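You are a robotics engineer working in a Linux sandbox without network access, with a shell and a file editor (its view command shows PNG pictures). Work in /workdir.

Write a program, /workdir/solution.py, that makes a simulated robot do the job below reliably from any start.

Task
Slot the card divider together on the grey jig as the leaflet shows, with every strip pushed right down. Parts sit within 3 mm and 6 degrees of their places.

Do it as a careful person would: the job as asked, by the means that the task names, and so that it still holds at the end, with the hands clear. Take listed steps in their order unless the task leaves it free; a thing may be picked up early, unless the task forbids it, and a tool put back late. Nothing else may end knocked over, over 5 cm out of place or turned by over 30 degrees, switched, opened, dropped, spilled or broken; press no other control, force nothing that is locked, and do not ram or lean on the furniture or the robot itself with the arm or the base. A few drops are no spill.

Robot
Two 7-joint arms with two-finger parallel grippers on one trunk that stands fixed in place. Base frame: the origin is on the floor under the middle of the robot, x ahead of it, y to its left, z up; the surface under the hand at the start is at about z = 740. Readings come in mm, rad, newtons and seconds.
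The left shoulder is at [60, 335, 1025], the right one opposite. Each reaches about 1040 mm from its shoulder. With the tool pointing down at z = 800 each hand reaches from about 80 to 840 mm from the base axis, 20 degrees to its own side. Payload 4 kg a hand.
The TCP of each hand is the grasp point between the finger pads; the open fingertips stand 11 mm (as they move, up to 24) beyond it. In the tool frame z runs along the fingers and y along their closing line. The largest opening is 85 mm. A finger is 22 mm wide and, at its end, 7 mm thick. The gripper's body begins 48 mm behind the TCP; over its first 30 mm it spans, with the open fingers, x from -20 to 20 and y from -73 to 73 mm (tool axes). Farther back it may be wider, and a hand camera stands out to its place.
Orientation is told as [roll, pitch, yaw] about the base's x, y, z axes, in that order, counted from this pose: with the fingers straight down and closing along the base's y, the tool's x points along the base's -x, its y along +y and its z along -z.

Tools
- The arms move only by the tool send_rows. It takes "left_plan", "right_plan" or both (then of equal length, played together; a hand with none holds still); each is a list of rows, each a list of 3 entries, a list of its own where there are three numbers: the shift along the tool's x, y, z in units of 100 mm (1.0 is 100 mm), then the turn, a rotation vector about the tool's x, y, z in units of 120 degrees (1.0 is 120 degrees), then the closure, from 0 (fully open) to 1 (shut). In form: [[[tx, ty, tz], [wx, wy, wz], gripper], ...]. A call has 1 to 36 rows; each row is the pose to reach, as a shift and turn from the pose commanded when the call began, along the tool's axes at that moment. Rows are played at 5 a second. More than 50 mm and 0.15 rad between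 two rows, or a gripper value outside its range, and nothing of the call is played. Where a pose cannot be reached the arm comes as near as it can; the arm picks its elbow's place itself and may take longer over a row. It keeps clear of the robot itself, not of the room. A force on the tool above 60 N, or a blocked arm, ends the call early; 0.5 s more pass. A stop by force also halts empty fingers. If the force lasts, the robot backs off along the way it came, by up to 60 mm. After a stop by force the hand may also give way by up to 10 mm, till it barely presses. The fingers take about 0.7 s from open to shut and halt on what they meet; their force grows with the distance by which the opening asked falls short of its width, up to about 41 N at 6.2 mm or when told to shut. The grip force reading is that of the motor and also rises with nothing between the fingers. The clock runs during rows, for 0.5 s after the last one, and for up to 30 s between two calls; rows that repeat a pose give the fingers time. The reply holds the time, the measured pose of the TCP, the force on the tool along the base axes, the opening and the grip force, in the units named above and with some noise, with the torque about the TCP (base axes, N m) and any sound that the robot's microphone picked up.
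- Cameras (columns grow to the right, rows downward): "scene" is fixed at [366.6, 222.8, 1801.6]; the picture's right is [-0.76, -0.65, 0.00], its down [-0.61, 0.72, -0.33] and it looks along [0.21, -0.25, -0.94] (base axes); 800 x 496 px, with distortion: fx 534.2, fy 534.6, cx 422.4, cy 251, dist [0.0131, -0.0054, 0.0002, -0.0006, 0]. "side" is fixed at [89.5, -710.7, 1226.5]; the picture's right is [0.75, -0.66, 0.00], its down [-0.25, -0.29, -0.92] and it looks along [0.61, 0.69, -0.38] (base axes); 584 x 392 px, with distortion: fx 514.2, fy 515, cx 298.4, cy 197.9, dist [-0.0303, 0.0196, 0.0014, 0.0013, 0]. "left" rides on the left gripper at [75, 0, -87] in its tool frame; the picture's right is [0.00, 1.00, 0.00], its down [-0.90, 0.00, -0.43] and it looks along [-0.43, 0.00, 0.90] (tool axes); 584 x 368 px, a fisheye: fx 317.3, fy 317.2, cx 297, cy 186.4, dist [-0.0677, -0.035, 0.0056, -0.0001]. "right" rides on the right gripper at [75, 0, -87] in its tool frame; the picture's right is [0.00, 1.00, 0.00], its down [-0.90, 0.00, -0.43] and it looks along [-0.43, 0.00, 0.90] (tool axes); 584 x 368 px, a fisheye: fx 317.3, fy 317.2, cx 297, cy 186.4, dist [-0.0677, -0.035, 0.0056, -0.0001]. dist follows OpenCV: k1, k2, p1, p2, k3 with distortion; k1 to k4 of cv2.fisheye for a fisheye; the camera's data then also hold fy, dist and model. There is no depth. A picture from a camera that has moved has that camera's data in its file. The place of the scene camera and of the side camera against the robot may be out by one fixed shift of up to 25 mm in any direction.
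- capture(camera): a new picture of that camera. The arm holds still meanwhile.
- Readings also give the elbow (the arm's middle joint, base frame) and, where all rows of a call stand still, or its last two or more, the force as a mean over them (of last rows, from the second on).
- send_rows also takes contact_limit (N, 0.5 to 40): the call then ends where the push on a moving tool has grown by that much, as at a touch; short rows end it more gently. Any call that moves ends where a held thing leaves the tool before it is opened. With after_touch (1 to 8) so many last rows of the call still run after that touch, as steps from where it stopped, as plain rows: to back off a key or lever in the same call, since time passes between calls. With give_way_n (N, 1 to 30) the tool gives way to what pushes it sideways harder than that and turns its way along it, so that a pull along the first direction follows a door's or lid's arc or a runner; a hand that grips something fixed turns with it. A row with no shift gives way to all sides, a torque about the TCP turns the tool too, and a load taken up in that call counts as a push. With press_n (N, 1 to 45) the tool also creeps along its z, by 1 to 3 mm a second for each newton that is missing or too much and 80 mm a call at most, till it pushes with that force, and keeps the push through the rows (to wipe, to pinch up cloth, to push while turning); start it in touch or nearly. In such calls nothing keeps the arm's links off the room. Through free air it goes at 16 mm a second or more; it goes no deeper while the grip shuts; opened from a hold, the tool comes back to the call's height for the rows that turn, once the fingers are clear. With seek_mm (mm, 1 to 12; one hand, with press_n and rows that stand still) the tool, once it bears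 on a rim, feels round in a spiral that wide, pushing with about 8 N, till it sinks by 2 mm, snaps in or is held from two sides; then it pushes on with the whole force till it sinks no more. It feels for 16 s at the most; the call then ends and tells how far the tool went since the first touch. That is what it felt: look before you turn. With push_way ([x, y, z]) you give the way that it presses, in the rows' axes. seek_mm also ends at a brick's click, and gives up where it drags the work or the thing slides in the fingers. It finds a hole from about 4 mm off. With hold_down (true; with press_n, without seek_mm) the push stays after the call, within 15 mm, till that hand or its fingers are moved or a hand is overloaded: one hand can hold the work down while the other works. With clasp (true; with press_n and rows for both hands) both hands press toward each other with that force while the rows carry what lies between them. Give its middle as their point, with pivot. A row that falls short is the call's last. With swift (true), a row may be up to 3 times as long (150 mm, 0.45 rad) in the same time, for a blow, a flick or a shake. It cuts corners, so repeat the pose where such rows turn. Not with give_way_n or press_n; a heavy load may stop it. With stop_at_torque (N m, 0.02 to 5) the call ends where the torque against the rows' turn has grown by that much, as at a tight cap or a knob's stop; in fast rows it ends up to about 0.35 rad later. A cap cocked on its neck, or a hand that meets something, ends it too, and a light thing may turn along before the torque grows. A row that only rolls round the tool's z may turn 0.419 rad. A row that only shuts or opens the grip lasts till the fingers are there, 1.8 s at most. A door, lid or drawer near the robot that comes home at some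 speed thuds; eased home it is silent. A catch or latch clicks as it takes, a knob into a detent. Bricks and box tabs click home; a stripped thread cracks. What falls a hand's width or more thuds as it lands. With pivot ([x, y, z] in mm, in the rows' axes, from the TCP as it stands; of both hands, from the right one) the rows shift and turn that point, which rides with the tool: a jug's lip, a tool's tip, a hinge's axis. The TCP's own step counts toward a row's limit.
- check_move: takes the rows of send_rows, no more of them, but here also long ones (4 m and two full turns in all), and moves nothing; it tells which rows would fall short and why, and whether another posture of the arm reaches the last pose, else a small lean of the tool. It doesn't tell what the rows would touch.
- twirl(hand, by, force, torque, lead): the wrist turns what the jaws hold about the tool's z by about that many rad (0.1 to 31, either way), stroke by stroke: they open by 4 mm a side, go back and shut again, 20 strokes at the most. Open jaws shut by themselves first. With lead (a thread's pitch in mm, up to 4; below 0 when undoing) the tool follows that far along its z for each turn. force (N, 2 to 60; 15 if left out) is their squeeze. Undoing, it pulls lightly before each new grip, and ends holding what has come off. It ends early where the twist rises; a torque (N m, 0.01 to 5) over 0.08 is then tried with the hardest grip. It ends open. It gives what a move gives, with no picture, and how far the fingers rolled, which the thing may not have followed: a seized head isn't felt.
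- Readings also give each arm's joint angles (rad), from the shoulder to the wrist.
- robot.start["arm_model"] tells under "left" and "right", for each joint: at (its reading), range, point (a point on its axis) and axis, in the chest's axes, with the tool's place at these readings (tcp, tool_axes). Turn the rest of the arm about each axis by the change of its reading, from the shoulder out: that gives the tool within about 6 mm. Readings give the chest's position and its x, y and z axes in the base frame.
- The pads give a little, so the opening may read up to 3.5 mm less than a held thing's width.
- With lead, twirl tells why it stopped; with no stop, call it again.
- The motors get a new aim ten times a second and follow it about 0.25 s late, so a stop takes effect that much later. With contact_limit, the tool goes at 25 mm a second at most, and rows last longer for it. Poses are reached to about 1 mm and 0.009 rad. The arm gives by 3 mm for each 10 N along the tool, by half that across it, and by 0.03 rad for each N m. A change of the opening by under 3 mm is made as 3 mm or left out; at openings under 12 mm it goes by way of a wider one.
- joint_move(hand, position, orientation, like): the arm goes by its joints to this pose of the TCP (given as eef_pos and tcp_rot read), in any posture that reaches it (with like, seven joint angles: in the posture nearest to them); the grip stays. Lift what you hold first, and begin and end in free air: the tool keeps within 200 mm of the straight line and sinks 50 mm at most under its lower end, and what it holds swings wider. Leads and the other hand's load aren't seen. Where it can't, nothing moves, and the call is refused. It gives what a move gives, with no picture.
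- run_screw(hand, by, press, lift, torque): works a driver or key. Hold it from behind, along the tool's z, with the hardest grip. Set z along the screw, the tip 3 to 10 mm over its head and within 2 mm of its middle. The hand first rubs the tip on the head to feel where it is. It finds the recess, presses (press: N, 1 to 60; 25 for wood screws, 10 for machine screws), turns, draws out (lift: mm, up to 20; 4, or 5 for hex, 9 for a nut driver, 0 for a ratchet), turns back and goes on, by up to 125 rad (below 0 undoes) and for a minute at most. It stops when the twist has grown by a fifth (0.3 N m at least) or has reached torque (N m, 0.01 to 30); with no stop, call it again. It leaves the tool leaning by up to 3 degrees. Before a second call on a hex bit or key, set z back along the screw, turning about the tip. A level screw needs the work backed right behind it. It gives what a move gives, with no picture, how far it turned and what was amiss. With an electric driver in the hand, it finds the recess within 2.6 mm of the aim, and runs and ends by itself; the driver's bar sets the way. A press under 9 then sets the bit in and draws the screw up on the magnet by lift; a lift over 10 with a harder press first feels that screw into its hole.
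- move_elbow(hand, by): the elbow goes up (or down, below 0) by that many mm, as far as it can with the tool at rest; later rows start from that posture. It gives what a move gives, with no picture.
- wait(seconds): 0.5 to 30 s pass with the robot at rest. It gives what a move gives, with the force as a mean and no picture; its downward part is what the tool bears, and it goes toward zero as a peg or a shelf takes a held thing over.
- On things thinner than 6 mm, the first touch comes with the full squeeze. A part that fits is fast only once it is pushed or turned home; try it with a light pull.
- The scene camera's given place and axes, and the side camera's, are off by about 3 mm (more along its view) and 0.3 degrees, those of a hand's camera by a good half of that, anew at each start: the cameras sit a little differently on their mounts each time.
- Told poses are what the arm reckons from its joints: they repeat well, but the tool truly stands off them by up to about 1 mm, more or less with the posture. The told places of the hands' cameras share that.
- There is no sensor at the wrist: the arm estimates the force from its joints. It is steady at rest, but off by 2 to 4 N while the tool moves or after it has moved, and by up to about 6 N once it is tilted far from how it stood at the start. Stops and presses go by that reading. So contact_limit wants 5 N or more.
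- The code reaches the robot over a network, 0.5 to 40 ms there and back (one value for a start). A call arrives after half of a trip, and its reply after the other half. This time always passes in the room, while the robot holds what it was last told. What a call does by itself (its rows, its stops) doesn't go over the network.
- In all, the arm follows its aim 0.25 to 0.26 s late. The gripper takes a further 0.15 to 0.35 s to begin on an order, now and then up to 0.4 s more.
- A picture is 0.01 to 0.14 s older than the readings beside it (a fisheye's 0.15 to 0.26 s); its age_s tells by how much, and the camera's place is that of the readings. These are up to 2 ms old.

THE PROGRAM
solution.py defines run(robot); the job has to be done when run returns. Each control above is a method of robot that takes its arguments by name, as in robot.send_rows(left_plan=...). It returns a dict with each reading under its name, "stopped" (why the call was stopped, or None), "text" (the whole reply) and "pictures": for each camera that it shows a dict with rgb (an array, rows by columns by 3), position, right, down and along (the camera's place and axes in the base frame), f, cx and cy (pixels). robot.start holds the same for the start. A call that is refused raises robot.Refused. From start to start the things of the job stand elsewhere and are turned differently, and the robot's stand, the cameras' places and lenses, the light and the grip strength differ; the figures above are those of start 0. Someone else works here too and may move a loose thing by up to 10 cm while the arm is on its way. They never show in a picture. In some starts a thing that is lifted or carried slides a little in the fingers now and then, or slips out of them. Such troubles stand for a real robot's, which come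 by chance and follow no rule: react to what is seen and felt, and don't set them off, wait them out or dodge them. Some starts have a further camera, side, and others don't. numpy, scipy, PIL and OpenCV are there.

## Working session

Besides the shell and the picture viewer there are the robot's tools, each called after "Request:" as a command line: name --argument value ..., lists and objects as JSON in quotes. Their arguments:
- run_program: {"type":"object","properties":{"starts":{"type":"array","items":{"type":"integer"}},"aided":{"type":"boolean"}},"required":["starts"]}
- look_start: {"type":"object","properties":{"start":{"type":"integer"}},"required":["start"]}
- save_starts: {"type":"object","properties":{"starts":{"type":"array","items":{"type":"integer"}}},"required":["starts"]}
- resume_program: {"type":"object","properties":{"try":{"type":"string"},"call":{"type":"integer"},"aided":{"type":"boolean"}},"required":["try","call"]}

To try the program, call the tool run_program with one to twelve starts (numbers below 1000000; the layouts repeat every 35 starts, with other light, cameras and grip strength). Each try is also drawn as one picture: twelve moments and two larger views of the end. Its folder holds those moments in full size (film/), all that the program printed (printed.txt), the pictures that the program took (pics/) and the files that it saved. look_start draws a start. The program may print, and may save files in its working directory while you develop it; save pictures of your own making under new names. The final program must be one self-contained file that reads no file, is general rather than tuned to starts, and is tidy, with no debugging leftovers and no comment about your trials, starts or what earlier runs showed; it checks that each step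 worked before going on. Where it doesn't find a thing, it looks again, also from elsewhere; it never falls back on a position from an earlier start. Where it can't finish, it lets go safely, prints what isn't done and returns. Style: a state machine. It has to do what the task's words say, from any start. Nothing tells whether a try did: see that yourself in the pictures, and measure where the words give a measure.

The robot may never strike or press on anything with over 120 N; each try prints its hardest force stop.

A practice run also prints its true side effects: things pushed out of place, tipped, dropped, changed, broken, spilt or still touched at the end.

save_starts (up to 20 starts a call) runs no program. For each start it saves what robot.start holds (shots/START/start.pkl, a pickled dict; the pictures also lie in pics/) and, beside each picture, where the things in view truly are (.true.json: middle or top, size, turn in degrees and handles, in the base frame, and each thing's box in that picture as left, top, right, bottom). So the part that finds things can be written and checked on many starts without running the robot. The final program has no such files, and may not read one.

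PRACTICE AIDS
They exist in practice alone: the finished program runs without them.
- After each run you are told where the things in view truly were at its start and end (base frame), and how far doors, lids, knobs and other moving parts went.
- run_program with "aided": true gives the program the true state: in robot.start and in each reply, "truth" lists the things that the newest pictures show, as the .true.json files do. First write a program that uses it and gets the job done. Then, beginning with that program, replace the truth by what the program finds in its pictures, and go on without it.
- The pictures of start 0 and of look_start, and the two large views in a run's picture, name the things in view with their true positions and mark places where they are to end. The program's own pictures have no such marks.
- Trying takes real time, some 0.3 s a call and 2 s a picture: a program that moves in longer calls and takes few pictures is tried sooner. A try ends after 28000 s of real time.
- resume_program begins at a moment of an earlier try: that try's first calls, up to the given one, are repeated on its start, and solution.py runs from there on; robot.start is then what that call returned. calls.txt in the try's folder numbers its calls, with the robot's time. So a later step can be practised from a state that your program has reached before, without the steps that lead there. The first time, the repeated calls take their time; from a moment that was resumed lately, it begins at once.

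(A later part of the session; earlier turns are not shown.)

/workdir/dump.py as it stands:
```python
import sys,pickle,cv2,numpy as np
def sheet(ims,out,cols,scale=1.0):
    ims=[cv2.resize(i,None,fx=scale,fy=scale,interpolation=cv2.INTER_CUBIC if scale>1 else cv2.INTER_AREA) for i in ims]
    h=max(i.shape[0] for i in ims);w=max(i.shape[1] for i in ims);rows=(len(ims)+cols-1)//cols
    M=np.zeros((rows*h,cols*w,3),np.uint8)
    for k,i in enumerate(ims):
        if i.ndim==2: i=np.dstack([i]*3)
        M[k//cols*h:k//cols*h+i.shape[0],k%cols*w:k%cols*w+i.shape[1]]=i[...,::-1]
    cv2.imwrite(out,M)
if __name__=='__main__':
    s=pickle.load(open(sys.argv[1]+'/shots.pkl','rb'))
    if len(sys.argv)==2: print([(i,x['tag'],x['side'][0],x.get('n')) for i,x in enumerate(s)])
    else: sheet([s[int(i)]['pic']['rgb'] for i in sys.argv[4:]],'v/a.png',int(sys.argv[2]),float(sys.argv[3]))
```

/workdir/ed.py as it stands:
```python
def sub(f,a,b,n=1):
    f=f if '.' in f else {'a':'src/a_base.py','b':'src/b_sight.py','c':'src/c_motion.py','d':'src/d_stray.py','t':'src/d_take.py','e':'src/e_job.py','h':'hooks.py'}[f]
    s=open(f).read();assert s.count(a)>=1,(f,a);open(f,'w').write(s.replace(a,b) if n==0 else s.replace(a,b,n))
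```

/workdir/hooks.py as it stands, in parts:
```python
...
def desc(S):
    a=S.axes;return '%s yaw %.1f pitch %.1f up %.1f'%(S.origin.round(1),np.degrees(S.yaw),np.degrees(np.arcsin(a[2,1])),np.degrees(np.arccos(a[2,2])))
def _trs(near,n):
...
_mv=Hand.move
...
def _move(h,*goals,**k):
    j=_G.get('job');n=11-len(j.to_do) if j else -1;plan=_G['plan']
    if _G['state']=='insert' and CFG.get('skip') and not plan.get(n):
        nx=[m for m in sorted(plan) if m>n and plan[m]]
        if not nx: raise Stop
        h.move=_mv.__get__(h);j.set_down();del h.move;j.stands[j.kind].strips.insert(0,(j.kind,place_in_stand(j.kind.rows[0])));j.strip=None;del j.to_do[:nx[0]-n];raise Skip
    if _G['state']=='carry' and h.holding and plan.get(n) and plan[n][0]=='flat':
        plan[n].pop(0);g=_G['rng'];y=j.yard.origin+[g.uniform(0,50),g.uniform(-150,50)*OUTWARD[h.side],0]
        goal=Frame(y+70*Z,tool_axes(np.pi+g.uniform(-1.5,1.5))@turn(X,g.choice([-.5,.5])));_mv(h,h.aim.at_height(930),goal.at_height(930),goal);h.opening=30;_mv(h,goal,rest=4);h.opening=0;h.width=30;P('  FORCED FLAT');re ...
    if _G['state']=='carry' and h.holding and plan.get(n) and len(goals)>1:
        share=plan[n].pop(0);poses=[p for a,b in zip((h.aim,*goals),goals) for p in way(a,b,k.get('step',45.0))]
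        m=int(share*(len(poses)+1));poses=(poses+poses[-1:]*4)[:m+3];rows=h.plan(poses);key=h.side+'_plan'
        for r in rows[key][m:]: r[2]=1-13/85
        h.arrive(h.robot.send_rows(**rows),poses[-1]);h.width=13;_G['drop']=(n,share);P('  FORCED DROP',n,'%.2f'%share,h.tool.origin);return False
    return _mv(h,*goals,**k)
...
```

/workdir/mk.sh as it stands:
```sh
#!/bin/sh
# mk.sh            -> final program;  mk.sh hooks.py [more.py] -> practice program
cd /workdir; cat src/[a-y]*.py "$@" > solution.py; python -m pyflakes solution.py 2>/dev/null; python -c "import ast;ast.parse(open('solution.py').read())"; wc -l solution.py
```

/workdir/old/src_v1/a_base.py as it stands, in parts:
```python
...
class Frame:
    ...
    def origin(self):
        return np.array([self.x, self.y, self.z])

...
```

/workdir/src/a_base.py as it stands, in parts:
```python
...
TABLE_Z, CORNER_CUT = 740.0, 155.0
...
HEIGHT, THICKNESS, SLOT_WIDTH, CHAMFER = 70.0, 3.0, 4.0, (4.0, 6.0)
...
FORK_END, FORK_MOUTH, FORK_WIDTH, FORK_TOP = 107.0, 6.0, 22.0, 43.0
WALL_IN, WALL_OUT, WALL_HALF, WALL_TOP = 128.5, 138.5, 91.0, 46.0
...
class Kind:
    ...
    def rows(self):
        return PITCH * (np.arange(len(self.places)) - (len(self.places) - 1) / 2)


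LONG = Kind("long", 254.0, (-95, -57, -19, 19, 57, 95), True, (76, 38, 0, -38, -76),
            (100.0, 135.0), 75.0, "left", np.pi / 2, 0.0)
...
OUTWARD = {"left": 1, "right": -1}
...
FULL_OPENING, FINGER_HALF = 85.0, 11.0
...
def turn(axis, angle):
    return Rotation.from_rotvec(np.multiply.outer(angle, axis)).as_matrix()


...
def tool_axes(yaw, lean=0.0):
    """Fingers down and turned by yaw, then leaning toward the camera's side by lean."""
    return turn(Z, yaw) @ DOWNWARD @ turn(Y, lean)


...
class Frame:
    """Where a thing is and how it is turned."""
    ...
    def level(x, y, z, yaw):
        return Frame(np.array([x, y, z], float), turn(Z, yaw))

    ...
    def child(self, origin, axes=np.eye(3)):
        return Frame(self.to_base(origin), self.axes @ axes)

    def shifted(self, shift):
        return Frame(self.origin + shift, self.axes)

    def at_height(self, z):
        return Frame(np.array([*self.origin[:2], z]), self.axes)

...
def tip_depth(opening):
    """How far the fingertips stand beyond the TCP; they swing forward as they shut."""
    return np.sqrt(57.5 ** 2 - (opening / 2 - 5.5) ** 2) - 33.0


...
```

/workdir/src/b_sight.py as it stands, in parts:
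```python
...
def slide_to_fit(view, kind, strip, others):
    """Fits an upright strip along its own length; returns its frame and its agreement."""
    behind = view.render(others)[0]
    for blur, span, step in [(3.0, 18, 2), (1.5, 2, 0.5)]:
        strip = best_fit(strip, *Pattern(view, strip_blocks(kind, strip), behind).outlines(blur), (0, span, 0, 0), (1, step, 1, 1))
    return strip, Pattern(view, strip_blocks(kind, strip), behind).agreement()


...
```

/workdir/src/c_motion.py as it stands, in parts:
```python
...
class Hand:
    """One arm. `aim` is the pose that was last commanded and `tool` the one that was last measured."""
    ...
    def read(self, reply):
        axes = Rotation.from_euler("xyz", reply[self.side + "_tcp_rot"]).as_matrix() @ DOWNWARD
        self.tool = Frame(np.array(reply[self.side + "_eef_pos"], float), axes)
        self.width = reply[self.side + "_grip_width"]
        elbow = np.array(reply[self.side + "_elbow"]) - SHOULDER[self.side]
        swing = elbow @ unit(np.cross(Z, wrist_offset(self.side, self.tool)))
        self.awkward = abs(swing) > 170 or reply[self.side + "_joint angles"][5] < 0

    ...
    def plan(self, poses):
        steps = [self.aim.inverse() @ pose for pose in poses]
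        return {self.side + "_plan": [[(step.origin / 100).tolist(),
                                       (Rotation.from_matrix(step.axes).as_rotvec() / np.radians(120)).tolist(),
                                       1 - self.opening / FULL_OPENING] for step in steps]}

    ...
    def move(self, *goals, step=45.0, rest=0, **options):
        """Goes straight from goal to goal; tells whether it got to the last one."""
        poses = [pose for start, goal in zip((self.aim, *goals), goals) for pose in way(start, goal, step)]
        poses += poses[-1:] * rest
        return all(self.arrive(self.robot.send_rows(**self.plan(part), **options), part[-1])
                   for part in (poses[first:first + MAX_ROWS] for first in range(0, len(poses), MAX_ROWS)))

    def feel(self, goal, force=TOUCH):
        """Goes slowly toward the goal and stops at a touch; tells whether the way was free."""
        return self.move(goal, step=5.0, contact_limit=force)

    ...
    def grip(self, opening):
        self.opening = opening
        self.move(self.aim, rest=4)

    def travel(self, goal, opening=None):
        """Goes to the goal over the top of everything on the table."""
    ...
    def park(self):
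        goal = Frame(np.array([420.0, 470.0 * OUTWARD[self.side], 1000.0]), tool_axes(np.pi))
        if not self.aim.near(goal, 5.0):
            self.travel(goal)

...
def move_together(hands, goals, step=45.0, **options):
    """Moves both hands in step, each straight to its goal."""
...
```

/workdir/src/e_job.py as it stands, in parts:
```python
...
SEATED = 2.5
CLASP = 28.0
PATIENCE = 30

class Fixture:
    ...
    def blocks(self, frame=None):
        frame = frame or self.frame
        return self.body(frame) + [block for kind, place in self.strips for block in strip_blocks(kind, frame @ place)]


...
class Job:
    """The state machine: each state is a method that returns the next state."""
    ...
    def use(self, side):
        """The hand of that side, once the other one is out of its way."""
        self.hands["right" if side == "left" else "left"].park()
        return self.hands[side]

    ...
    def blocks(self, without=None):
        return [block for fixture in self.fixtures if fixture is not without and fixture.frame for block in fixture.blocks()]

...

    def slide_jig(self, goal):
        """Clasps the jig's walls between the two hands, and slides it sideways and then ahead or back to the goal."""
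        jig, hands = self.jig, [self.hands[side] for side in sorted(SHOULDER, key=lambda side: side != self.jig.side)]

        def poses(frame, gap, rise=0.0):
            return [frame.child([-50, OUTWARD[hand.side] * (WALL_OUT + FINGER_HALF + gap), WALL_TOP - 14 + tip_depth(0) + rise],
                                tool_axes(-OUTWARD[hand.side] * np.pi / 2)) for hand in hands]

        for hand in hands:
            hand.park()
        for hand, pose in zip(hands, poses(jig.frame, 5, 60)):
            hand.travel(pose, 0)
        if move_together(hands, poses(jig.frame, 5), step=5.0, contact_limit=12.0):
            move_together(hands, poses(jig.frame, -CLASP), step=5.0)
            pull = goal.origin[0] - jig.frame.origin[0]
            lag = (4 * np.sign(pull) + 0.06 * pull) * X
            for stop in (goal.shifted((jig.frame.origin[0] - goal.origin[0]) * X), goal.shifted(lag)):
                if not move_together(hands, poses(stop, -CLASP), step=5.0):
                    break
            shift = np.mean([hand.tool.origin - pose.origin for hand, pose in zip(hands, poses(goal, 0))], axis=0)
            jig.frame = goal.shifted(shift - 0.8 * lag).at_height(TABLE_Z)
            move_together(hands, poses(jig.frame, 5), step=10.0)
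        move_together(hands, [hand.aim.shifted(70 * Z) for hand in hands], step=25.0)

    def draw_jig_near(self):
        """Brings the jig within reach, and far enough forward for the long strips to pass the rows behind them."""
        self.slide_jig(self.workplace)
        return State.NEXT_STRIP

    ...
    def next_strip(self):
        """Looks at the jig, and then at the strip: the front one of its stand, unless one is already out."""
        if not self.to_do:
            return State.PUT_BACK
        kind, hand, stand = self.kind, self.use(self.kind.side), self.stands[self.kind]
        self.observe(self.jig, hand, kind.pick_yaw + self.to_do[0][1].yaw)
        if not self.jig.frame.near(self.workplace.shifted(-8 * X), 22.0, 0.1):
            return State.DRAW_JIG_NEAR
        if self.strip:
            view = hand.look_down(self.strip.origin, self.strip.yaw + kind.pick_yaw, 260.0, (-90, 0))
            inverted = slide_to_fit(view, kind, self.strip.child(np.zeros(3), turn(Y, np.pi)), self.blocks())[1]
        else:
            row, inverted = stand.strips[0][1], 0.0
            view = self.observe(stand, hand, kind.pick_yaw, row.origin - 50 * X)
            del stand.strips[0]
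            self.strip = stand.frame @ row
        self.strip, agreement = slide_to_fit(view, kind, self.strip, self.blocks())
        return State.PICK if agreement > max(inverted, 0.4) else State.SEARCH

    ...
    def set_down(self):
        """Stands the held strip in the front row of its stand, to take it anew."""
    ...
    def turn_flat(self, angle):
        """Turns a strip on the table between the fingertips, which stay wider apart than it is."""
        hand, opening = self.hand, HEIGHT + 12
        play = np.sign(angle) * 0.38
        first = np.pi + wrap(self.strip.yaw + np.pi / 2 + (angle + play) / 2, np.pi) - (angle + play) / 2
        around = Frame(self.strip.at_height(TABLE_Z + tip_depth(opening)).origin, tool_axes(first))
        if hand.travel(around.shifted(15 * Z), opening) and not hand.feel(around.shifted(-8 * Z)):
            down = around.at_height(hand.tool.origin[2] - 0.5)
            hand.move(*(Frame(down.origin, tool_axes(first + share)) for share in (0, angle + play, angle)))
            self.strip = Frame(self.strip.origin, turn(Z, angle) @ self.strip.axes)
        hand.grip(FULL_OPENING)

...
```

```bash
cd /workdir && python dump.py runs/026_start360 2 1 17 18 19 21; grep -n " 6[12]\.[0-9] s\| 6[0-9]\.[0-9] s" runs/026_start360/calls.txt | head; cat > x6.py <<'E'

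def run(robot):
    np.set_printoptions(precision=1,suppress=True,linewidth=200)
    hands=[Hand(robot,'right'),Hand(robot,'left')]
    def jig():
        t=[t for t in robot.capture(camera='scene')['truth'] if t['name']=='divider jig']
        if not t: t=[t for c in ('right','left') for t in robot.capture(camera=c)['truth'] if t['name']=='divider jig']
        return Frame.level(*t[0]['centre'][:2],740,np.radians(t[0]['yaw']+90))
    def poses(frame, gap, rise=0.0,x=-50,lean=0,yaw=np.pi/2):
        return [frame.child([x, OUTWARD[h.side] * (WALL_OUT + FINGER_HALF + gap), WALL_TOP - 14 + tip_depth(0) + rise],
                                tool_axes(-OUTWARD[h.side] * yaw)) for h in hands]
    def F(): r=robot.wait(seconds=.5);return np.array([r[h.side+'_contact_force'] for h in hands]).ravel()
    J=Frame.level(728,-134,740,0)
    for h in hands: h.park()
    for h,p in zip(hands,poses(J,5,60)): h.travel(p,0)
    for name,c,step,opt in [('28 slow',28,5,None),('28 fast',28,20,None),('36 fast',36,20,None),('built',4,10,45)]:
        for d in (-40,40):
            move_together(hands,poses(J,5),step=10.)
            move_together(hands,poses(J,-c),step=5.)
            o={}
            if opt:
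                o=dict(clasp=True,press_n=opt);r=robot.send_rows(**{k:v for h in hands for k,v in h.plan([h.aim]*10).items()},**o)
                for h in hands: h.read(r)
                print(r['text'][-300:])
            f=F();ok=move_together(hands,[h.aim.shifted(d*X) for h in hands],step=step,**o);g=F()
            for h in hands: h.aim=h.aim if not opt else h.tool
            K=jig();print(name,d,'moved',(K.origin-J.origin)[:2],ok,f,g);J=K
E
./mk.sh x6.py
```

```text
21:21 61.9 s send_rows
22:22 61.9 s capture
23:23 65.9 s send_rows
24:24 69.4 s send_rows
1343 solution.py
```

View /workdir/v/a.png

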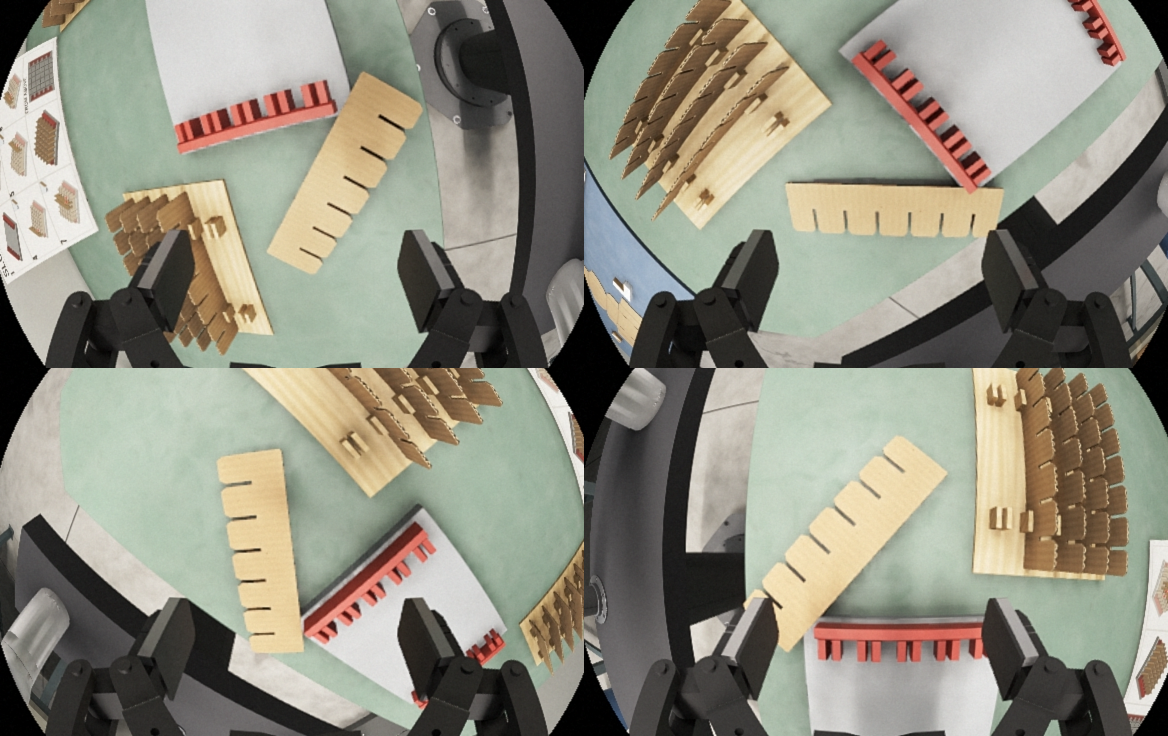

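Request:
resume_program --try "026_start360" --call 22 --aided true

```text
start 360: the program ran to its end; ended at 132 s after 53 calls; force stops 0; side effects: dv jig is still touched; picture: runs/027_start360/film.png
truly, at the start (base frame, mm): divider jig middle [728.0, -134.0, 763.0], turned -90.0 degrees; long divider strip middle [646.0, 195.0, 781.0], turned -94.0 degrees; long divider strip middle [684.0, 193.0, 781.0], turned -94.0 degrees; long divider strip middle [721.0, 190.0, 781.0], turned -94.0 degrees; long divider strip middle [759.0, 187.0, 781.0], turned -94.0 degrees; long divider strip middle [797.0, 184.0, 781.0], turned -94.0 degrees; short divider strip middle [633.0, -425.0, 781.0], turned -90.0 degrees; short divider strip middle [671.0, -425.0, 781.0], turned -90.0 degrees; short divider strip middle [709.0, -425.0, 781.0], turned -90.0 degrees; short divider strip middle [747.0, -425.0, 781.0], turned -90.0 degrees; short divider strip middle [785.0, -425.0, 781.0], turned -90.0 degrees; short divider strip middle [823.0, -425.0, 781.0], turned -90.0 degrees; short strip stand middle [728.0, -425.0, 755.0], turned -90.0 degrees
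truly, at the end (base frame, mm): divider jig middle [738.0, -139.0, 763.0], turned -96.0 degrees; long divider strip middle [646.0, 195.0, 781.0], turned -94.0 degrees; long divider strip middle [684.0, 193.0, 781.0], turned -94.0 degrees; long divider strip middle [721.0, 190.0, 781.0], turned -94.0 degrees; long divider strip middle [759.0, 187.0, 781.0], turned -94.0 degrees; long divider strip middle [797.0, 184.0, 781.0], turned -94.0 degrees; short divider strip middle [633.0, -425.0, 781.0], turned -90.0 degrees; short divider strip middle [671.0, -425.0, 781.0], turned -90.0 degrees; short divider strip middle [709.0, -425.0, 781.0], turned -90.0 degrees; short divider strip middle [747.0, -425.0, 781.0], turned -90.0 degrees; short divider strip middle [785.0, -425.0, 781.0], turned -90.0 degrees; short divider strip middle [823.0, -425.0, 781.0], turned -90.0 degrees; short strip stand middle [728.0, -425.0, 755.0], turned -90.0 degrees; long strip stand middle [721.0, 190.0, 755.0], turned -94.0 degrees; divider leaflet middle [967.0, -107.0, 873.0], turned -92.0 degrees
28 slow -40 moved [-24.   0.] True [ -0.3 -30.2   1.4 -13.8  35.6   6.6] [  2.7 -30.4   0.4   6.7  30.2   0.6]
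28 slow 40 moved [25. -1.] True [ -3.6 -32.2   2.8 -12.   33.9   8.5] [ -9.  -29.8   1.2  -7.2  31.8   1.2]
28 fast -40 moved [-13.   0.] True [ -1.8 -29.3   1.3 -12.2  34.5   7.2] [  4.5 -28.9   0.9   6.5  29.    1.2]
28 fast 40 moved [17. -1.] True [ -6.3 -31.9   0.8 -10.2  33.1   7.6] [ -7.8 -30.3  -0.4  -5.4  31.   -0.9]
36 fast -40 moved [-22.   3.] False [ -3.6 -32.8   2.3 -14.6  37.7   6.5] [ 0.8 -0.3 -0.1 -1.4  0.  -0.6]
36 fast 40 moved [19. -2.] False [ -5.6 -33.    4.   -9.3  36.    7.9] [-1.9 -0.8 -0.8 -1.5 -0.5  0.7]
: [5.061, -1.047]
right joints allow a turn about the tool's z of: [1.745, -5.411]
chest position: [0.2, -0.0, 1024.8]
chest axes: [[1.0, 0.0, -0.0001], [0.0, 1.0, 0.0], [0.0001, 0.0, 1.0]]
stops so far: 3
stopped in row 10 (left hand): the arm was blocked; the commanded pose is now the measured one
built -40 moved [-4. -1.] True [-0.3 -0.9  1.4 -2.2  1.3 -0.9] [  4.7 -26.    2.2  11.4  26.7   2.5]
: [5.061, -1.222]
right joints allow a turn about the tool's z of: [1.745, -5.411]
chest position: [0.0, -0.0, 1024.8]
chest axes: [[1.0, 0.0, 0.0001], [0.0, 1.0, 0.0], [-0.0001, 0.0, 1.0]]
stops so far: 4
stopped in row 10 (left hand): the arm was blocked; the commanded pose is now the measured one
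built 40 moved [12. -3.] False [-0.4  0.7 -0.4 -0.4  0.8  1.3] [ -8.8 -14.2   3.   -5.4  10.7   1.1]
```

```bash
cd /workdir && python - <<'E'
from ed import sub
s=open('src/e_job.py').read()
a=s.index('    def slide_jig');b=s.index('    def draw_jig_near')
s=s[:a]+'''    def slide_jig(self, goal):
        """Pushes the jig toward the goal with both hands: sideways by the faces of its walls, or else along x by their ends."""
        jig, hands = self.jig, list(self.hands.values())
        ahead, aside, _ = goal.origin - jig.frame.origin
        sideways, behind = abs(aside) > 9, -np.sign(ahead)
        lean = 0.52 if ahead < 0 and not sideways and not jig.strips else 0.0
        goal = goal.shifted(-ahead * X) if sideways else goal

        def pose(hand, frame, gap, lean=0.0):
            side, depth = OUTWARD[hand.side], 14 - tip_depth(0)
            if sideways:
                edge = frame.child([0, side * WALL_OUT, WALL_TOP], tool_axes(-side * np.pi / 2))
                return edge.child([FINGER_HALF + gap, 0, depth])
            edge = frame.child([behind * WALL_HALF, side * (WALL_IN + WALL_OUT) / 2, WALL_TOP], tool_axes(np.pi, lean))
            return edge.child([behind * (FINGER_HALF + gap), 0, depth])

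        for hand in hands:
            hand.park()
        for hand in hands:
            hand.travel(pose(hand, jig.frame, 6, lean).shifted(60 * Z), 0)
        if move_together(hands, [pose(hand, jig.frame, 6, lean) for hand in hands], step=5.0, contact_limit=10.0):
            move_together(hands, [pose(hand, goal, -3) for hand in hands], step=8.0, contact_limit=28.0)
            short = np.mean([hand.tool.origin - pose(hand, goal, 0).origin for hand in hands], axis=0)
            jig.frame = goal.shifted(short).at_height(TABLE_Z)
            move_together(hands, [Frame(pose(hand, jig.frame, 8).origin, hand.aim.axes) for hand in hands], step=10.0)
        move_together(hands, [hand.aim.shifted(70 * Z) for hand in hands], step=25.0)

'''+s[b:]
open('src/e_job.py','w').write(s)
sub('e','CLASP = 28.0\n','')
sub('e','''            inverted = slide_to_fit(view, kind, self.strip.child(np.zeros(3), turn(Y, np.pi)), self.blocks())[1]
''','')
sub('e',"row, inverted = stand.strips[0][1], 0.0","row = stand.strips[0][1]")
sub('e',"agreement > max(inverted, 0.4)","agreement > 0.4")
sub('e',"self.workplace.shifted(-8 * X), 22.0, 0.1)","self.workplace, 15.0, 0.1)")
sub('e',"hand, opening = self.hand, HEIGHT + 12\n        play = np.sign(angle) * 0.38","hand, opening = self.hand, FULL_OPENING\n        play = np.sign(angle) * 0.44")
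sub('h',"h.move=_mv.__get__(h);j.set_down();del h.move;","_G['state']='x';j.set_down();")
sub('h',"np.degrees(np.arccos(a[2,2]))","np.degrees(np.arccos(np.clip(a[2,2],-1,1)))")
E
cat > x7.py <<'E'

def run(robot):
    np.set_printoptions(precision=1,suppress=True,linewidth=200)
    j=Job(robot);j.jig.frame=Frame.level(728,-134,740,0)
    def jig():
        t=[t for c in ('scene','right') for t in robot.capture(camera=c)['truth'] if t['name']=='divider jig'][0]
        print('est',j.jig.frame.origin,'true',t['centre'],t['yaw']+90);j.jig.frame=Frame.level(*t['centre'][:2],740,np.radians(t['yaw']+90))
    sr=robot.send_rows
    def send(**k):
        r=sr(**k)
        if r['stopped'] or 'out of reach' in r['text']: print('  stop',(r['stopped'] or 'reach')[:90])
        elif k.get('contact_limit')==28: print('  F',r['left_contact_force'],r['right_contact_force'])
        return r
    robot.send_rows=send
    j.slide_jig(Frame.level(478,-134,740,0));jig()
    j.slide_jig(Frame.level(478,-100,740,0));jig()
    j.slide_jig(Frame.level(728,-134,740,0));jig()
    j.slide_jig(Frame.level(728,-134,740,0));jig()
    h=j.use('left')
    for op in (78,82,85):
        p=Frame(np.array([450,250,740+tip_depth(op)]),tool_axes(np.pi))
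        h.travel(p.shifted(15*Z),op);w=h.width;h.feel(p.shifted(-8*Z));print(op,w,'expect %.1f'%p.origin[2],h.tool.origin,h.width)
        h.move(Frame(h.tool.origin-.5*Z,tool_axes(np.pi+.8)));print('   ',h.tool.origin,h.width);h.move(p.shifted(20*Z));h.grip(40)
E
./mk.sh x7.py
```

```text
1340 solution.py
```

Request:
resume_program --try "026_start360" --call 22 --aided true

```text
start 360: the program ran to its end; ended at 194 s after 65 calls; force stops 0; side effects: none; picture: runs/028_start360/film.png
truly, at the start (base frame, mm): divider jig middle [728.0, -134.0, 763.0], turned -90.0 degrees; long divider strip middle [646.0, 195.0, 781.0], turned -94.0 degrees; long divider strip middle [684.0, 193.0, 781.0], turned -94.0 degrees; long divider strip middle [721.0, 190.0, 781.0], turned -94.0 degrees; long divider strip middle [759.0, 187.0, 781.0], turned -94.0 degrees; long divider strip middle [797.0, 184.0, 781.0], turned -94.0 degrees; short divider strip middle [633.0, -425.0, 781.0], turned -90.0 degrees; short divider strip middle [671.0, -425.0, 781.0], turned -90.0 degrees; short divider strip middle [709.0, -425.0, 781.0], turned -90.0 degrees; short divider strip middle [747.0, -425.0, 781.0], turned -90.0 degrees; short divider strip middle [785.0, -425.0, 781.0], turned -90.0 degrees; short divider strip middle [823.0, -425.0, 781.0], turned -90.0 degrees; short strip stand middle [728.0, -425.0, 755.0], turned -90.0 degrees
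truly, at the end (base frame, mm): divider jig middle [726.0, -127.0, 763.0], turned -90.0 degrees; long divider strip middle [646.0, 195.0, 781.0], turned -94.0 degrees; long divider strip middle [684.0, 193.0, 781.0], turned -94.0 degrees; long divider strip middle [721.0, 190.0, 781.0], turned -94.0 degrees; long divider strip middle [759.0, 187.0, 781.0], turned -94.0 degrees; long divider strip middle [797.0, 184.0, 781.0], turned -94.0 degrees; short divider strip middle [633.0, -425.0, 781.0], turned -90.0 degrees; short divider strip middle [671.0, -425.0, 781.0], turned -90.0 degrees; short divider strip middle [709.0, -425.0, 781.0], turned -90.0 degrees; short divider strip middle [747.0, -425.0, 781.0], turned -90.0 degrees; short divider strip middle [785.0, -425.0, 781.0], turned -90.0 degrees; short divider strip middle [823.0, -425.0, 781.0], turned -90.0 degrees; long strip stand middle [721.0, 190.0, 755.0], turned -94.0 degrees; short strip stand middle [728.0, -425.0, 755.0], turned -90.0 degrees
  F [-1.6, 0.0, 0.1] [-0.6, 1.5, 0.5]
est [ 475.4 -134.1  740. ] true [721.0, -134.0, 763.0] 0.0
  stop reach
  F [-0.6, -1.2, -0.2] [-0.4, -18.2, -1.2]
est [ 721.2 -108.6  740. ] true [721.0, -109.0, 763.0] 0.0
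  F [0.7, 12.2, -1.3] [-1.2, 1.1, -0.4]
  stop reach
est [ 722.1 -127.5  740. ] true [721.0, -126.0, 763.0] 0.0
  F [-7.8, 0.8, -0.9] [-7.6, 0.7, 2.0]
est [ 726.9 -134.1  740. ] true [726.0, -127.0, 763.0] 0.0
  stop stopped in row 5 (left hand): the force on the tool changed by as much as was asked; the c
78 78.3 expect 753.7 [449.9 250.  753.8] 78.3
    [450.  250.8 753.8] 78.3
  stop stopped in row 5 (left hand): the force on the tool changed by as much as was asked; the c
82 82.8 expect 752.2 [450.8 250.2 755.3] 74.1
  stop stopped in row 3 (left hand): the held thing left the tool; the commanded pose is now the 
    [449.6 250.7 752.3] 82.5
  stop stopped in row 5 (left hand): the force on the tool changed by as much as was asked; the c
85 84.9 expect 751.0 [450.9 250.1 751.4] 85.2
    [450.2 249.8 751.1] 85.2
```

```bash
cd /workdir && cat > x7.py <<'E'

def run(robot):
    np.set_printoptions(precision=1,suppress=True,linewidth=200)
    hands=[Hand(robot,'right'),Hand(robot,'left')];J=Frame.level(728,-134,740,0)
    def pose(hand,frame,gap,lean,depth):
        edge = frame.child([WALL_HALF, OUTWARD[hand.side] * (WALL_IN + WALL_OUT) / 2, WALL_TOP], tool_axes(np.pi, lean))
        return edge.child([(FINGER_HALF + gap), 0, depth-tip_depth(0)])
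    for h in hands: h.park()
    for h in hands: h.travel(pose(h,J,6,.52,14).shifted(60*Z),0)
    move_together(hands,[pose(h,J,6,.52,14) for h in hands],step=5.)
    ims=[]
    for k in range(5):
        r=robot.wait(seconds=.5)
        c=robot.capture(camera='scene');t=[t['centre'] for t in c['truth'] if t['name']=='divider jig']
        print(k,[(np.array(r[h.side+'_eef_pos'])-h.aim.origin,np.array(r[h.side+'_contact_force']),r[h.side+'_grip_width']) for h in hands],t)
        ims.append(robot.capture(camera='right')['pictures']['right']['rgb'][150:,150:430])
        move_together(hands,[h.aim.shifted(-9*X) for h in hands],step=4.)
    cv2.imwrite('m.png',np.concatenate(ims,1)[...,::-1])
E
./mk.sh x7.py
```

```text
1335 solution.py
```

Request:
resume_program --try "026_start360" --call 22 --aided true

```text
start 360: the program ran to its end; ended at 86 s after 24 calls; force stops 0; side effects: dv jig is still touched; picture: runs/029_start360/film.png
truly, at the start (base frame, mm): divider jig middle [728.0, -134.0, 763.0], turned -90.0 degrees; long divider strip middle [646.0, 195.0, 781.0], turned -94.0 degrees; long divider strip middle [684.0, 193.0, 781.0], turned -94.0 degrees; long divider strip middle [721.0, 190.0, 781.0], turned -94.0 degrees; long divider strip middle [759.0, 187.0, 781.0], turned -94.0 degrees; long divider strip middle [797.0, 184.0, 781.0], turned -94.0 degrees; short divider strip middle [633.0, -425.0, 781.0], turned -90.0 degrees; short divider strip middle [671.0, -425.0, 781.0], turned -90.0 degrees; short divider strip middle [709.0, -425.0, 781.0], turned -90.0 degrees; short divider strip middle [747.0, -425.0, 781.0], turned -90.0 degrees; short divider strip middle [785.0, -425.0, 781.0], turned -90.0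 degrees; short divider strip middle [823.0, -425.0, 781.0], turned -90.0 degrees; short strip stand middle [728.0, -425.0, 755.0], turned -90.0 degrees
truly, at the end (base frame, mm): divider jig middle [720.0, -134.0, 763.0], turned -90.0 degrees; long divider strip middle [646.0, 195.0, 781.0], turned -94.0 degrees; long divider strip middle [684.0, 193.0, 781.0], turned -94.0 degrees; long divider strip middle [721.0, 190.0, 781.0], turned -94.0 degrees; long divider strip middle [759.0, 187.0, 781.0], turned -94.0 degrees; long divider strip middle [797.0, 184.0, 781.0], turned -94.0 degrees; short divider strip middle [633.0, -425.0, 781.0], turned -90.0 degrees; short divider strip middle [671.0, -425.0, 781.0], turned -90.0 degrees; short divider strip middle [709.0, -425.0, 781.0], turned -90.0 degrees; short divider strip middle [747.0, -425.0, 781.0], turned -90.0 degrees; short divider strip middle [785.0, -425.0, 781.0], turned -90.0 degrees; short divider strip middle [823.0, -425.0, 781.0], turned -90.0 degrees; short strip stand middle [728.0, -425.0, 755.0], turned -90.0 degrees; divider leaflet middle [967.0, -107.0, 873.0], turned -92.0 degrees; long strip stand middle [721.0, 190.0, 755.0], turned -94.0 degrees
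0 [(array([-0.1, -0.4,  0.6]), array([-0.6,  0.4,  2. ]), 0.0), (array([1. , 0. , 1.6]), array([-1.8,  0.8,  1.6]), 0.0)] [[728.0, -134.0, 763.0]]
1 [(array([0.7, 0. , 0.9]), array([0.5, 2.1, 0.7]), 0.0), (array([1. , 0.6, 1.4]), array([-1.4, -0.3,  0.8]), 0.0)] [[728.0, -134.0, 763.0]]
2 [(array([ 5.3, -0.4,  5.5]), array([7.7, 2.5, 2.7]), 0.0), (array([5.3, 1.2, 6. ]), array([ 6.2, -1. ,  1.3]), 0.0)] [[727.0, -134.0, 763.0]]
3 [(array([ 7.3, -0.1,  8.4]), array([9.4, 2.9, 3.9]), 0.0), (array([8. , 1.5, 8.2]), array([9.1, 0.6, 4. ]), 0.0)] [[722.0, -134.0, 763.0]]
4 [(array([ 3.9, -0.4,  9. ]), array([2.8, 2.6, 7.8]), 0.0), (array([4.3, 0.8, 9.6]), array([3.5, 0.5, 7.1]), 0.0)] [[720.0, -134.0, 763.0]]
```

View /workdir/runs/029_start360/m.png

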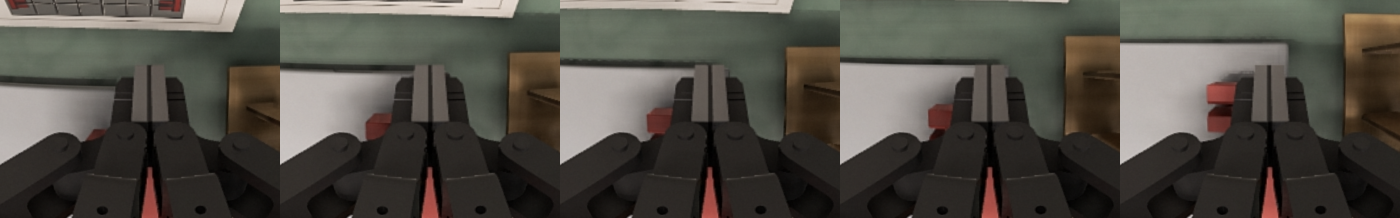

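```bash
cd /workdir && python - <<'E'
from ed import sub
sub('e',"lean = 0.52 if","lean = 0.48 if")
sub('e',"side, depth = OUTWARD[hand.side], 14 - tip_depth(0)","side, depth = OUTWARD[hand.side], 16 + 25 * lean - tip_depth(0)")
E
cat > x7.py <<'E'

def run(robot):
    np.set_printoptions(precision=1,suppress=True,linewidth=200)
    j=Job(robot);j.jig.frame=Frame.level(728,-134,740,0)
    def jig():
        t=[t for c in ('scene','right') for t in robot.capture(camera=c)['truth'] if t['name']=='divider jig'][0]
        print('est',j.jig.frame.origin,'true',t['centre'],t['yaw']+90);j.jig.frame=Frame.level(*t['centre'][:2],740,np.radians(t['yaw']+90))
    sr=robot.send_rows
    def send(**k):
        r=sr(**k)
        if r['stopped'] or 'out of reach' in r['text']: print('  stop',(r['stopped'] or 'reach')[:90])
        elif k.get('contact_limit')==28: print('  F',r['left_contact_force'],r['right_contact_force'])
        return r
    robot.send_rows=send
    j.slide_jig(Frame.level(478,-134,740,0));jig()
    j.slide_jig(Frame.level(478,-100,740,0));jig()
    j.jig.strips=[1];j.slide_jig(Frame.level(448,-100,740,0));jig()
    j.slide_jig(Frame.level(728,-134,740,0));jig()
    j.slide_jig(Frame.level(728,-134,740,0));jig()
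E
./mk.sh x7.py
```

```text
1336 solution.py
```

Request:
resume_program --try "026_start360" --call 22 --aided true

```text
start 360: the program ran to its end; ended at 171 s after 57 calls; force stops 0; side effects: none; picture: runs/030_start360/film.png
truly, at the start (base frame, mm): divider jig middle [728.0, -134.0, 763.0], turned -90.0 degrees; long divider strip middle [646.0, 195.0, 781.0], turned -94.0 degrees; long divider strip middle [684.0, 193.0, 781.0], turned -94.0 degrees; long divider strip middle [721.0, 190.0, 781.0], turned -94.0 degrees; long divider strip middle [759.0, 187.0, 781.0], turned -94.0 degrees; long divider strip middle [797.0, 184.0, 781.0], turned -94.0 degrees; short divider strip middle [633.0, -425.0, 781.0], turned -90.0 degrees; short divider strip middle [671.0, -425.0, 781.0], turned -90.0 degrees; short divider strip middle [709.0, -425.0, 781.0], turned -90.0 degrees; short divider strip middle [747.0, -425.0, 781.0], turned -90.0 degrees; short divider strip middle [785.0, -425.0, 781.0], turned -90.0 degrees; short divider strip middle [823.0, -425.0, 781.0], turned -90.0 degrees; short strip stand middle [728.0, -425.0, 755.0], turned -90.0 degrees
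truly, at the end (base frame, mm): divider jig middle [726.0, -126.0, 763.0], turned -90.0 degrees; long divider strip middle [646.0, 195.0, 781.0], turned -94.0 degrees; long divider strip middle [684.0, 193.0, 781.0], turned -94.0 degrees; long divider strip middle [721.0, 190.0, 781.0], turned -94.0 degrees; long divider strip middle [759.0, 187.0, 781.0], turned -94.0 degrees; long divider strip middle [797.0, 184.0, 781.0], turned -94.0 degrees; short divider strip middle [633.0, -425.0, 781.0], turned -90.0 degrees; short divider strip middle [671.0, -425.0, 781.0], turned -90.0 degrees; short divider strip middle [709.0, -425.0, 781.0], turned -90.0 degrees; short divider strip middle [747.0, -425.0, 781.0], turned -90.0 degrees; short divider strip middle [785.0, -425.0, 781.0], turned -90.0 degrees; short divider strip middle [823.0, -425.0, 781.0], turned -90.0 degrees; short strip stand middle [728.0, -425.0, 755.0], turned -90.0 degrees; long strip stand middle [721.0, 190.0, 755.0], turned -94.0 degrees; divider leaflet middle [967.0, -107.0, 873.0], turned -92.0 degrees
  stop stopped in row 8 (right hand): the force on the tool changed by as much as was asked; the 
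est [ 697.2 -132.4  740. ] true [703.0, -133.0, 763.0] 0.0
  stop stopped in row 5 (right hand): the force on the tool changed by as much as was asked; the 
est [ 703.  -120.9  740. ] true [703.0, -125.0, 763.0] 0.0
  stop stopped in row 5 (right hand): the force on the tool changed by as much as was asked; the 
est [ 702.8 -109.5  740. ] true [703.0, -113.0, 763.0] 0.0
  F [-1.1, 13.9, 1.9] [-2.7, -1.4, -2.0]
est [ 704.9 -126.6  740. ] true [704.0, -125.0, 763.0] 0.0
  F [-9.7, -0.5, 1.2] [-6.1, 0.9, -0.8]
est [ 726.3 -134.   740. ] true [726.0, -126.0, 763.0] 0.0
```

```bash
cd /workdir && sed -i 's/contact_limit=28.0/contact_limit=40.0/' src/e_job.py && sed -i "s/==28: print/==40: print/; s/print('  stop',(r\['stopped'\] or 'reach')\[:90\])/print('  stop',(r['stopped'] or 'reach')[:40],r['left_contact_force'],r['right_contact_force'])/" x7.py && ./mk.sh x7.py
```

```text
1336 solution.py
```

Request:
resume_program --try "026_start360" --call 22 --aided true

```text
start 360: the program ran to its end; ended at 170 s after 55 calls; force stops 0; side effects: none; picture: runs/031_start360/film.png
truly, at the start (base frame, mm): divider jig middle [728.0, -134.0, 763.0], turned -90.0 degrees; long divider strip middle [646.0, 195.0, 781.0], turned -94.0 degrees; long divider strip middle [684.0, 193.0, 781.0], turned -94.0 degrees; long divider strip middle [721.0, 190.0, 781.0], turned -94.0 degrees; long divider strip middle [759.0, 187.0, 781.0], turned -94.0 degrees; long divider strip middle [797.0, 184.0, 781.0], turned -94.0 degrees; short divider strip middle [633.0, -425.0, 781.0], turned -90.0 degrees; short divider strip middle [671.0, -425.0, 781.0], turned -90.0 degrees; short divider strip middle [709.0, -425.0, 781.0], turned -90.0 degrees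; short divider strip middle [747.0, -425.0, 781.0], turned -90.0 degrees; short divider strip middle [785.0, -425.0, 781.0], turned -90.0 degrees; short divider strip middle [823.0, -425.0, 781.0], turned -90.0 degrees; short strip stand middle [728.0, -425.0, 755.0], turned -90.0 degrees
truly, at the end (base frame, mm): divider jig middle [725.0, -132.0, 763.0], turned -90.0 degrees; long divider strip middle [646.0, 195.0, 781.0], turned -94.0 degrees; long divider strip middle [684.0, 193.0, 781.0], turned -94.0 degrees; long divider strip middle [721.0, 190.0, 781.0], turned -94.0 degrees; long divider strip middle [759.0, 187.0, 781.0], turned -94.0 degrees; long divider strip middle [797.0, 184.0, 781.0], turned -94.0 degrees; short divider strip middle [633.0, -425.0, 781.0], turned -90.0 degrees; short divider strip middle [671.0, -425.0, 781.0], turned -90.0 degrees; short divider strip middle [709.0, -425.0, 781.0], turned -90.0 degrees; short divider strip middle [747.0, -425.0, 781.0], turned -90.0 degrees; short divider strip middle [785.0, -425.0, 781.0], turned -90.0 degrees; short divider strip middle [823.0, -425.0, 781.0], turned -90.0 degrees; short strip stand middle [728.0, -425.0, 755.0], turned -90.0 degrees; long strip stand middle [721.0, 190.0, 755.0], turned -94.0 degrees; divider leaflet middle [967.0, -107.0, 873.0], turned -92.0 degrees
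  stop stopped in row 13 (left hand): the force [-4.4, -0.7, 0.2] [-0.3, 0.5, 0.5]
est [ 655.9 -131.6  740. ] true [660.0, -133.0, 763.0] 0.0
  F [-2.0, -0.6, 0.2] [0.9, -15.7, -0.8]
est [ 659.9 -107.8  740. ] true [660.0, -108.0, 763.0] 0.0
  stop reach [-2.3, -0.3, 0.7] [-1.2, -0.1, -1.4]
  stop reach [-1.5, 0.5, 1.5] [2.1, -2.8, 0.3]
  stop reach [-1.4, 0.0, -1.1] [-0.8, -0.1, -0.5]
est [ 660. -108.  740.] true [660.0, -108.0, 763.0] 0.0
  F [-0.2, 8.3, -0.3] [-0.8, -2.7, -0.5]
est [ 659.9 -131.2  740. ] true [659.0, -131.0, 763.0] 0.0
  F [-8.0, -1.4, -0.7] [-7.0, 0.3, -1.3]
est [ 725.9 -134.5  740. ] true [725.0, -132.0, 763.0] 0.0
```

```bash
cd /workdir && python - <<'E'
s=open('src/e_job.py').read()
a=s.index('    def slide_jig');b=s.index('    def draw_jig_near')
s=s[:a]+'''    def slide_jig(self, goal):
        """One stroke of both hands that moves the jig toward the goal, either sideways or along x.

        The fingers bear on the walls' faces for the one and on the walls' ends for the other;
        to draw the empty jig from afar, they straddle its nearest forks.
        """
        jig, hands = self.jig, list(self.hands.values())
        ahead, aside, _ = goal.origin - jig.frame.origin
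        sideways = abs(aside) > 9
        by_forks = ahead < 0 and not sideways and not jig.strips
        goal = goal.shifted(-ahead * X) if sideways else goal
        opening, play = FORK_WIDTH + 9 if by_forks else 0, 4.5

        def poses(frame, gap, rise=0.0):
            if sideways:
                x, y, yaw = 0, WALL_OUT + FINGER_HALF + gap, np.pi / 2
            elif by_forks:
                x, y, yaw = LONG.rows[0] + gap - play, FORK_END + 2, np.pi / 2
            else:
                x, y, yaw = -np.sign(ahead) * (WALL_HALF + FINGER_HALF + gap), (WALL_IN + WALL_OUT) / 2, np.pi
            return [frame.child([x, side * y, WALL_TOP - 15 + tip_depth(opening) + rise], tool_axes(-side * yaw))
                    for side in (OUTWARD[hand.side] for hand in hands)]

        for hand in hands:
            hand.park()
        for hand, pose in zip(hands, poses(jig.frame, play, 72)):
            hand.travel(pose, opening)
        if move_together(hands, poses(jig.frame, play), step=5.0, contact_limit=10.0):
            move_together(hands, poses(goal, -5), step=8.0, contact_limit=40.0)
            short = np.mean([hand.tool.origin - pose.origin for hand, pose in zip(hands, poses(goal, 0))], axis=0)
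            jig.frame = goal.shifted(short).at_height(TABLE_Z)
            move_together(hands, poses(jig.frame, play), step=10.0)
        move_together(hands, [hand.aim.shifted(72 * Z) for hand in hands], step=25.0)

'''+s[b:]
open('src/e_job.py','w').write(s)
E
./mk.sh x7.py
```

```text
1343 solution.py
```

Request:
resume_program --try "026_start360" --call 22 --aided true

```text
start 360: the program ran to its end; ended at 168 s after 50 calls; force stops 0; side effects: none; picture: runs/032_start360/film.png
truly, at the start (base frame, mm): divider jig middle [728.0, -134.0, 763.0], turned -90.0 degrees; long divider strip middle [646.0, 195.0, 781.0], turned -94.0 degrees; long divider strip middle [684.0, 193.0, 781.0], turned -94.0 degrees; long divider strip middle [721.0, 190.0, 781.0], turned -94.0 degrees; long divider strip middle [759.0, 187.0, 781.0], turned -94.0 degrees; long divider strip middle [797.0, 184.0, 781.0], turned -94.0 degrees; short divider strip middle [633.0, -425.0, 781.0], turned -90.0 degrees; short divider strip middle [671.0, -425.0, 781.0], turned -90.0 degrees; short divider strip middle [709.0, -425.0, 781.0], turned -90.0 degrees; short divider strip middle [747.0, -425.0, 781.0], turned -90.0 degrees; short divider strip middle [785.0, -425.0, 781.0], turned -90.0 degrees; short divider strip middle [823.0, -425.0, 781.0], turned -90.0 degrees; short strip stand middle [728.0, -425.0, 755.0], turned -90.0 degrees
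truly, at the end (base frame, mm): divider jig middle [728.0, -118.0, 763.0], turned -90.0 degrees; long divider strip middle [646.0, 195.0, 781.0], turned -94.0 degrees; long divider strip middle [684.0, 193.0, 781.0], turned -94.0 degrees; long divider strip middle [721.0, 190.0, 781.0], turned -94.0 degrees; long divider strip middle [759.0, 187.0, 781.0], turned -94.0 degrees; long divider strip middle [797.0, 184.0, 781.0], turned -94.0 degrees; short divider strip middle [633.0, -425.0, 781.0], turned -90.0 degrees; short divider strip middle [671.0, -425.0, 781.0], turned -90.0 degrees; short divider strip middle [709.0, -425.0, 781.0], turned -90.0 degrees; short divider strip middle [747.0, -425.0, 781.0], turned -90.0 degrees; short divider strip middle [785.0, -425.0, 781.0], turned -90.0 degrees; short divider strip middle [823.0, -425.0, 781.0], turned -90.0 degrees; short strip stand middle [728.0, -425.0, 755.0], turned -90.0 degrees; long strip stand middle [721.0, 190.0, 755.0], turned -94.0 degrees; divider leaflet middle [967.0, -107.0, 873.0], turned -92.0 degrees
  stop stopped in row 15 (right hand): the forc [-2.3, -1.3, -0.2] [0.6, 0.6, 2.0]
est [ 728. -134.  740.] true [728.0, -134.0, 763.0] 0.0
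  stop reach [-0.2, -0.4, 1.2] [-0.3, 0.4, 1.4]
  F [-1.5, -0.2, -0.1] [-0.4, -15.6, -1.2]
  stop reach [-1.6, -0.1, -0.9] [0.1, -0.3, -0.5]
est [ 727.2 -109.2  740. ] true [728.0, -107.0, 763.0] 0.0
  stop reach [-1.2, -0.3, 0.1] [-0.8, -0.6, -1.0]
  stop reach [-1.8, 0.0, 2.2] [0.3, -0.4, 1.7]
  stop reach [-1.6, -2.2, 0.1] [-1.3, 0.9, 2.0]
  stop reach [-1.8, -0.7, -0.4] [-0.7, 0.6, 1.7]
est [ 728. -107.  740.] true [728.0, -107.0, 763.0] 0.0
  stop reach [-1.6, -0.3, 1.1] [-0.9, 0.0, 0.5]
  stop reach [-0.4, 15.9, 1.5] [-0.3, -0.2, -0.6]
  stop reach [-0.2, -1.3, -0.6] [0.1, 0.0, -1.2]
est [ 728.9 -117.3  740. ] true [728.0, -118.0, 763.0] 0.0
  stop reach [-1.2, -0.8, 1.4] [-1.3, -0.8, 1.9]
  stop stopped in row 11 (right hand): the forc [-0.6, -0.8, 0.0] [0.5, -1.4, -0.3]
  stop reach [-1.3, -0.2, 0.6] [-0.2, -0.1, -2.5]
est [ 728. -118.  740.] true [728.0, -118.0, 763.0] 0.0
```

```bash
cd /workdir && cat > x8.py <<'E'

def run(robot):
    np.set_printoptions(precision=1,suppress=True,linewidth=200)
    J=Frame.level(728,-134,740,0);hands=[Hand(robot,s) for s in ('left','right')]
    for h in hands: h.park()
    for h in hands[::-1]:
        s=OUTWARD[h.side];ims=[]
        for dx,y in [(-6,109),(-3,109),(0,109),(3,109),(0,102)]:
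            p=J.child([-76+dx,s*y,22+tip_depth(31)],tool_axes(-s*np.pi/2))
            if dx==-6: h.travel(p.shifted(30*Z),31)
            h.move(p.shifted(30*Z),rest=2);e=h.tool.origin-h.aim.origin;ok=h.feel(p,6.)
            print(h.side,dx,y,ok,'tips at %.1f'%(h.tool.origin[2]-740-tip_depth(31)),e,h.width)
            if dx==0: ims.append(robot.capture(camera=h.side)['pictures'][h.side]['rgb'][120:320,190:400])
            h.move(h.aim.at_height(p.origin[2]+30))
        cv2.imwrite(h.side+'.png',cv2.resize(np.concatenate(ims,1)[...,::-1],None,fx=2.5,fy=2.5));h.park()
E
./mk.sh x8.py
```

```text
1339 solution.py
```

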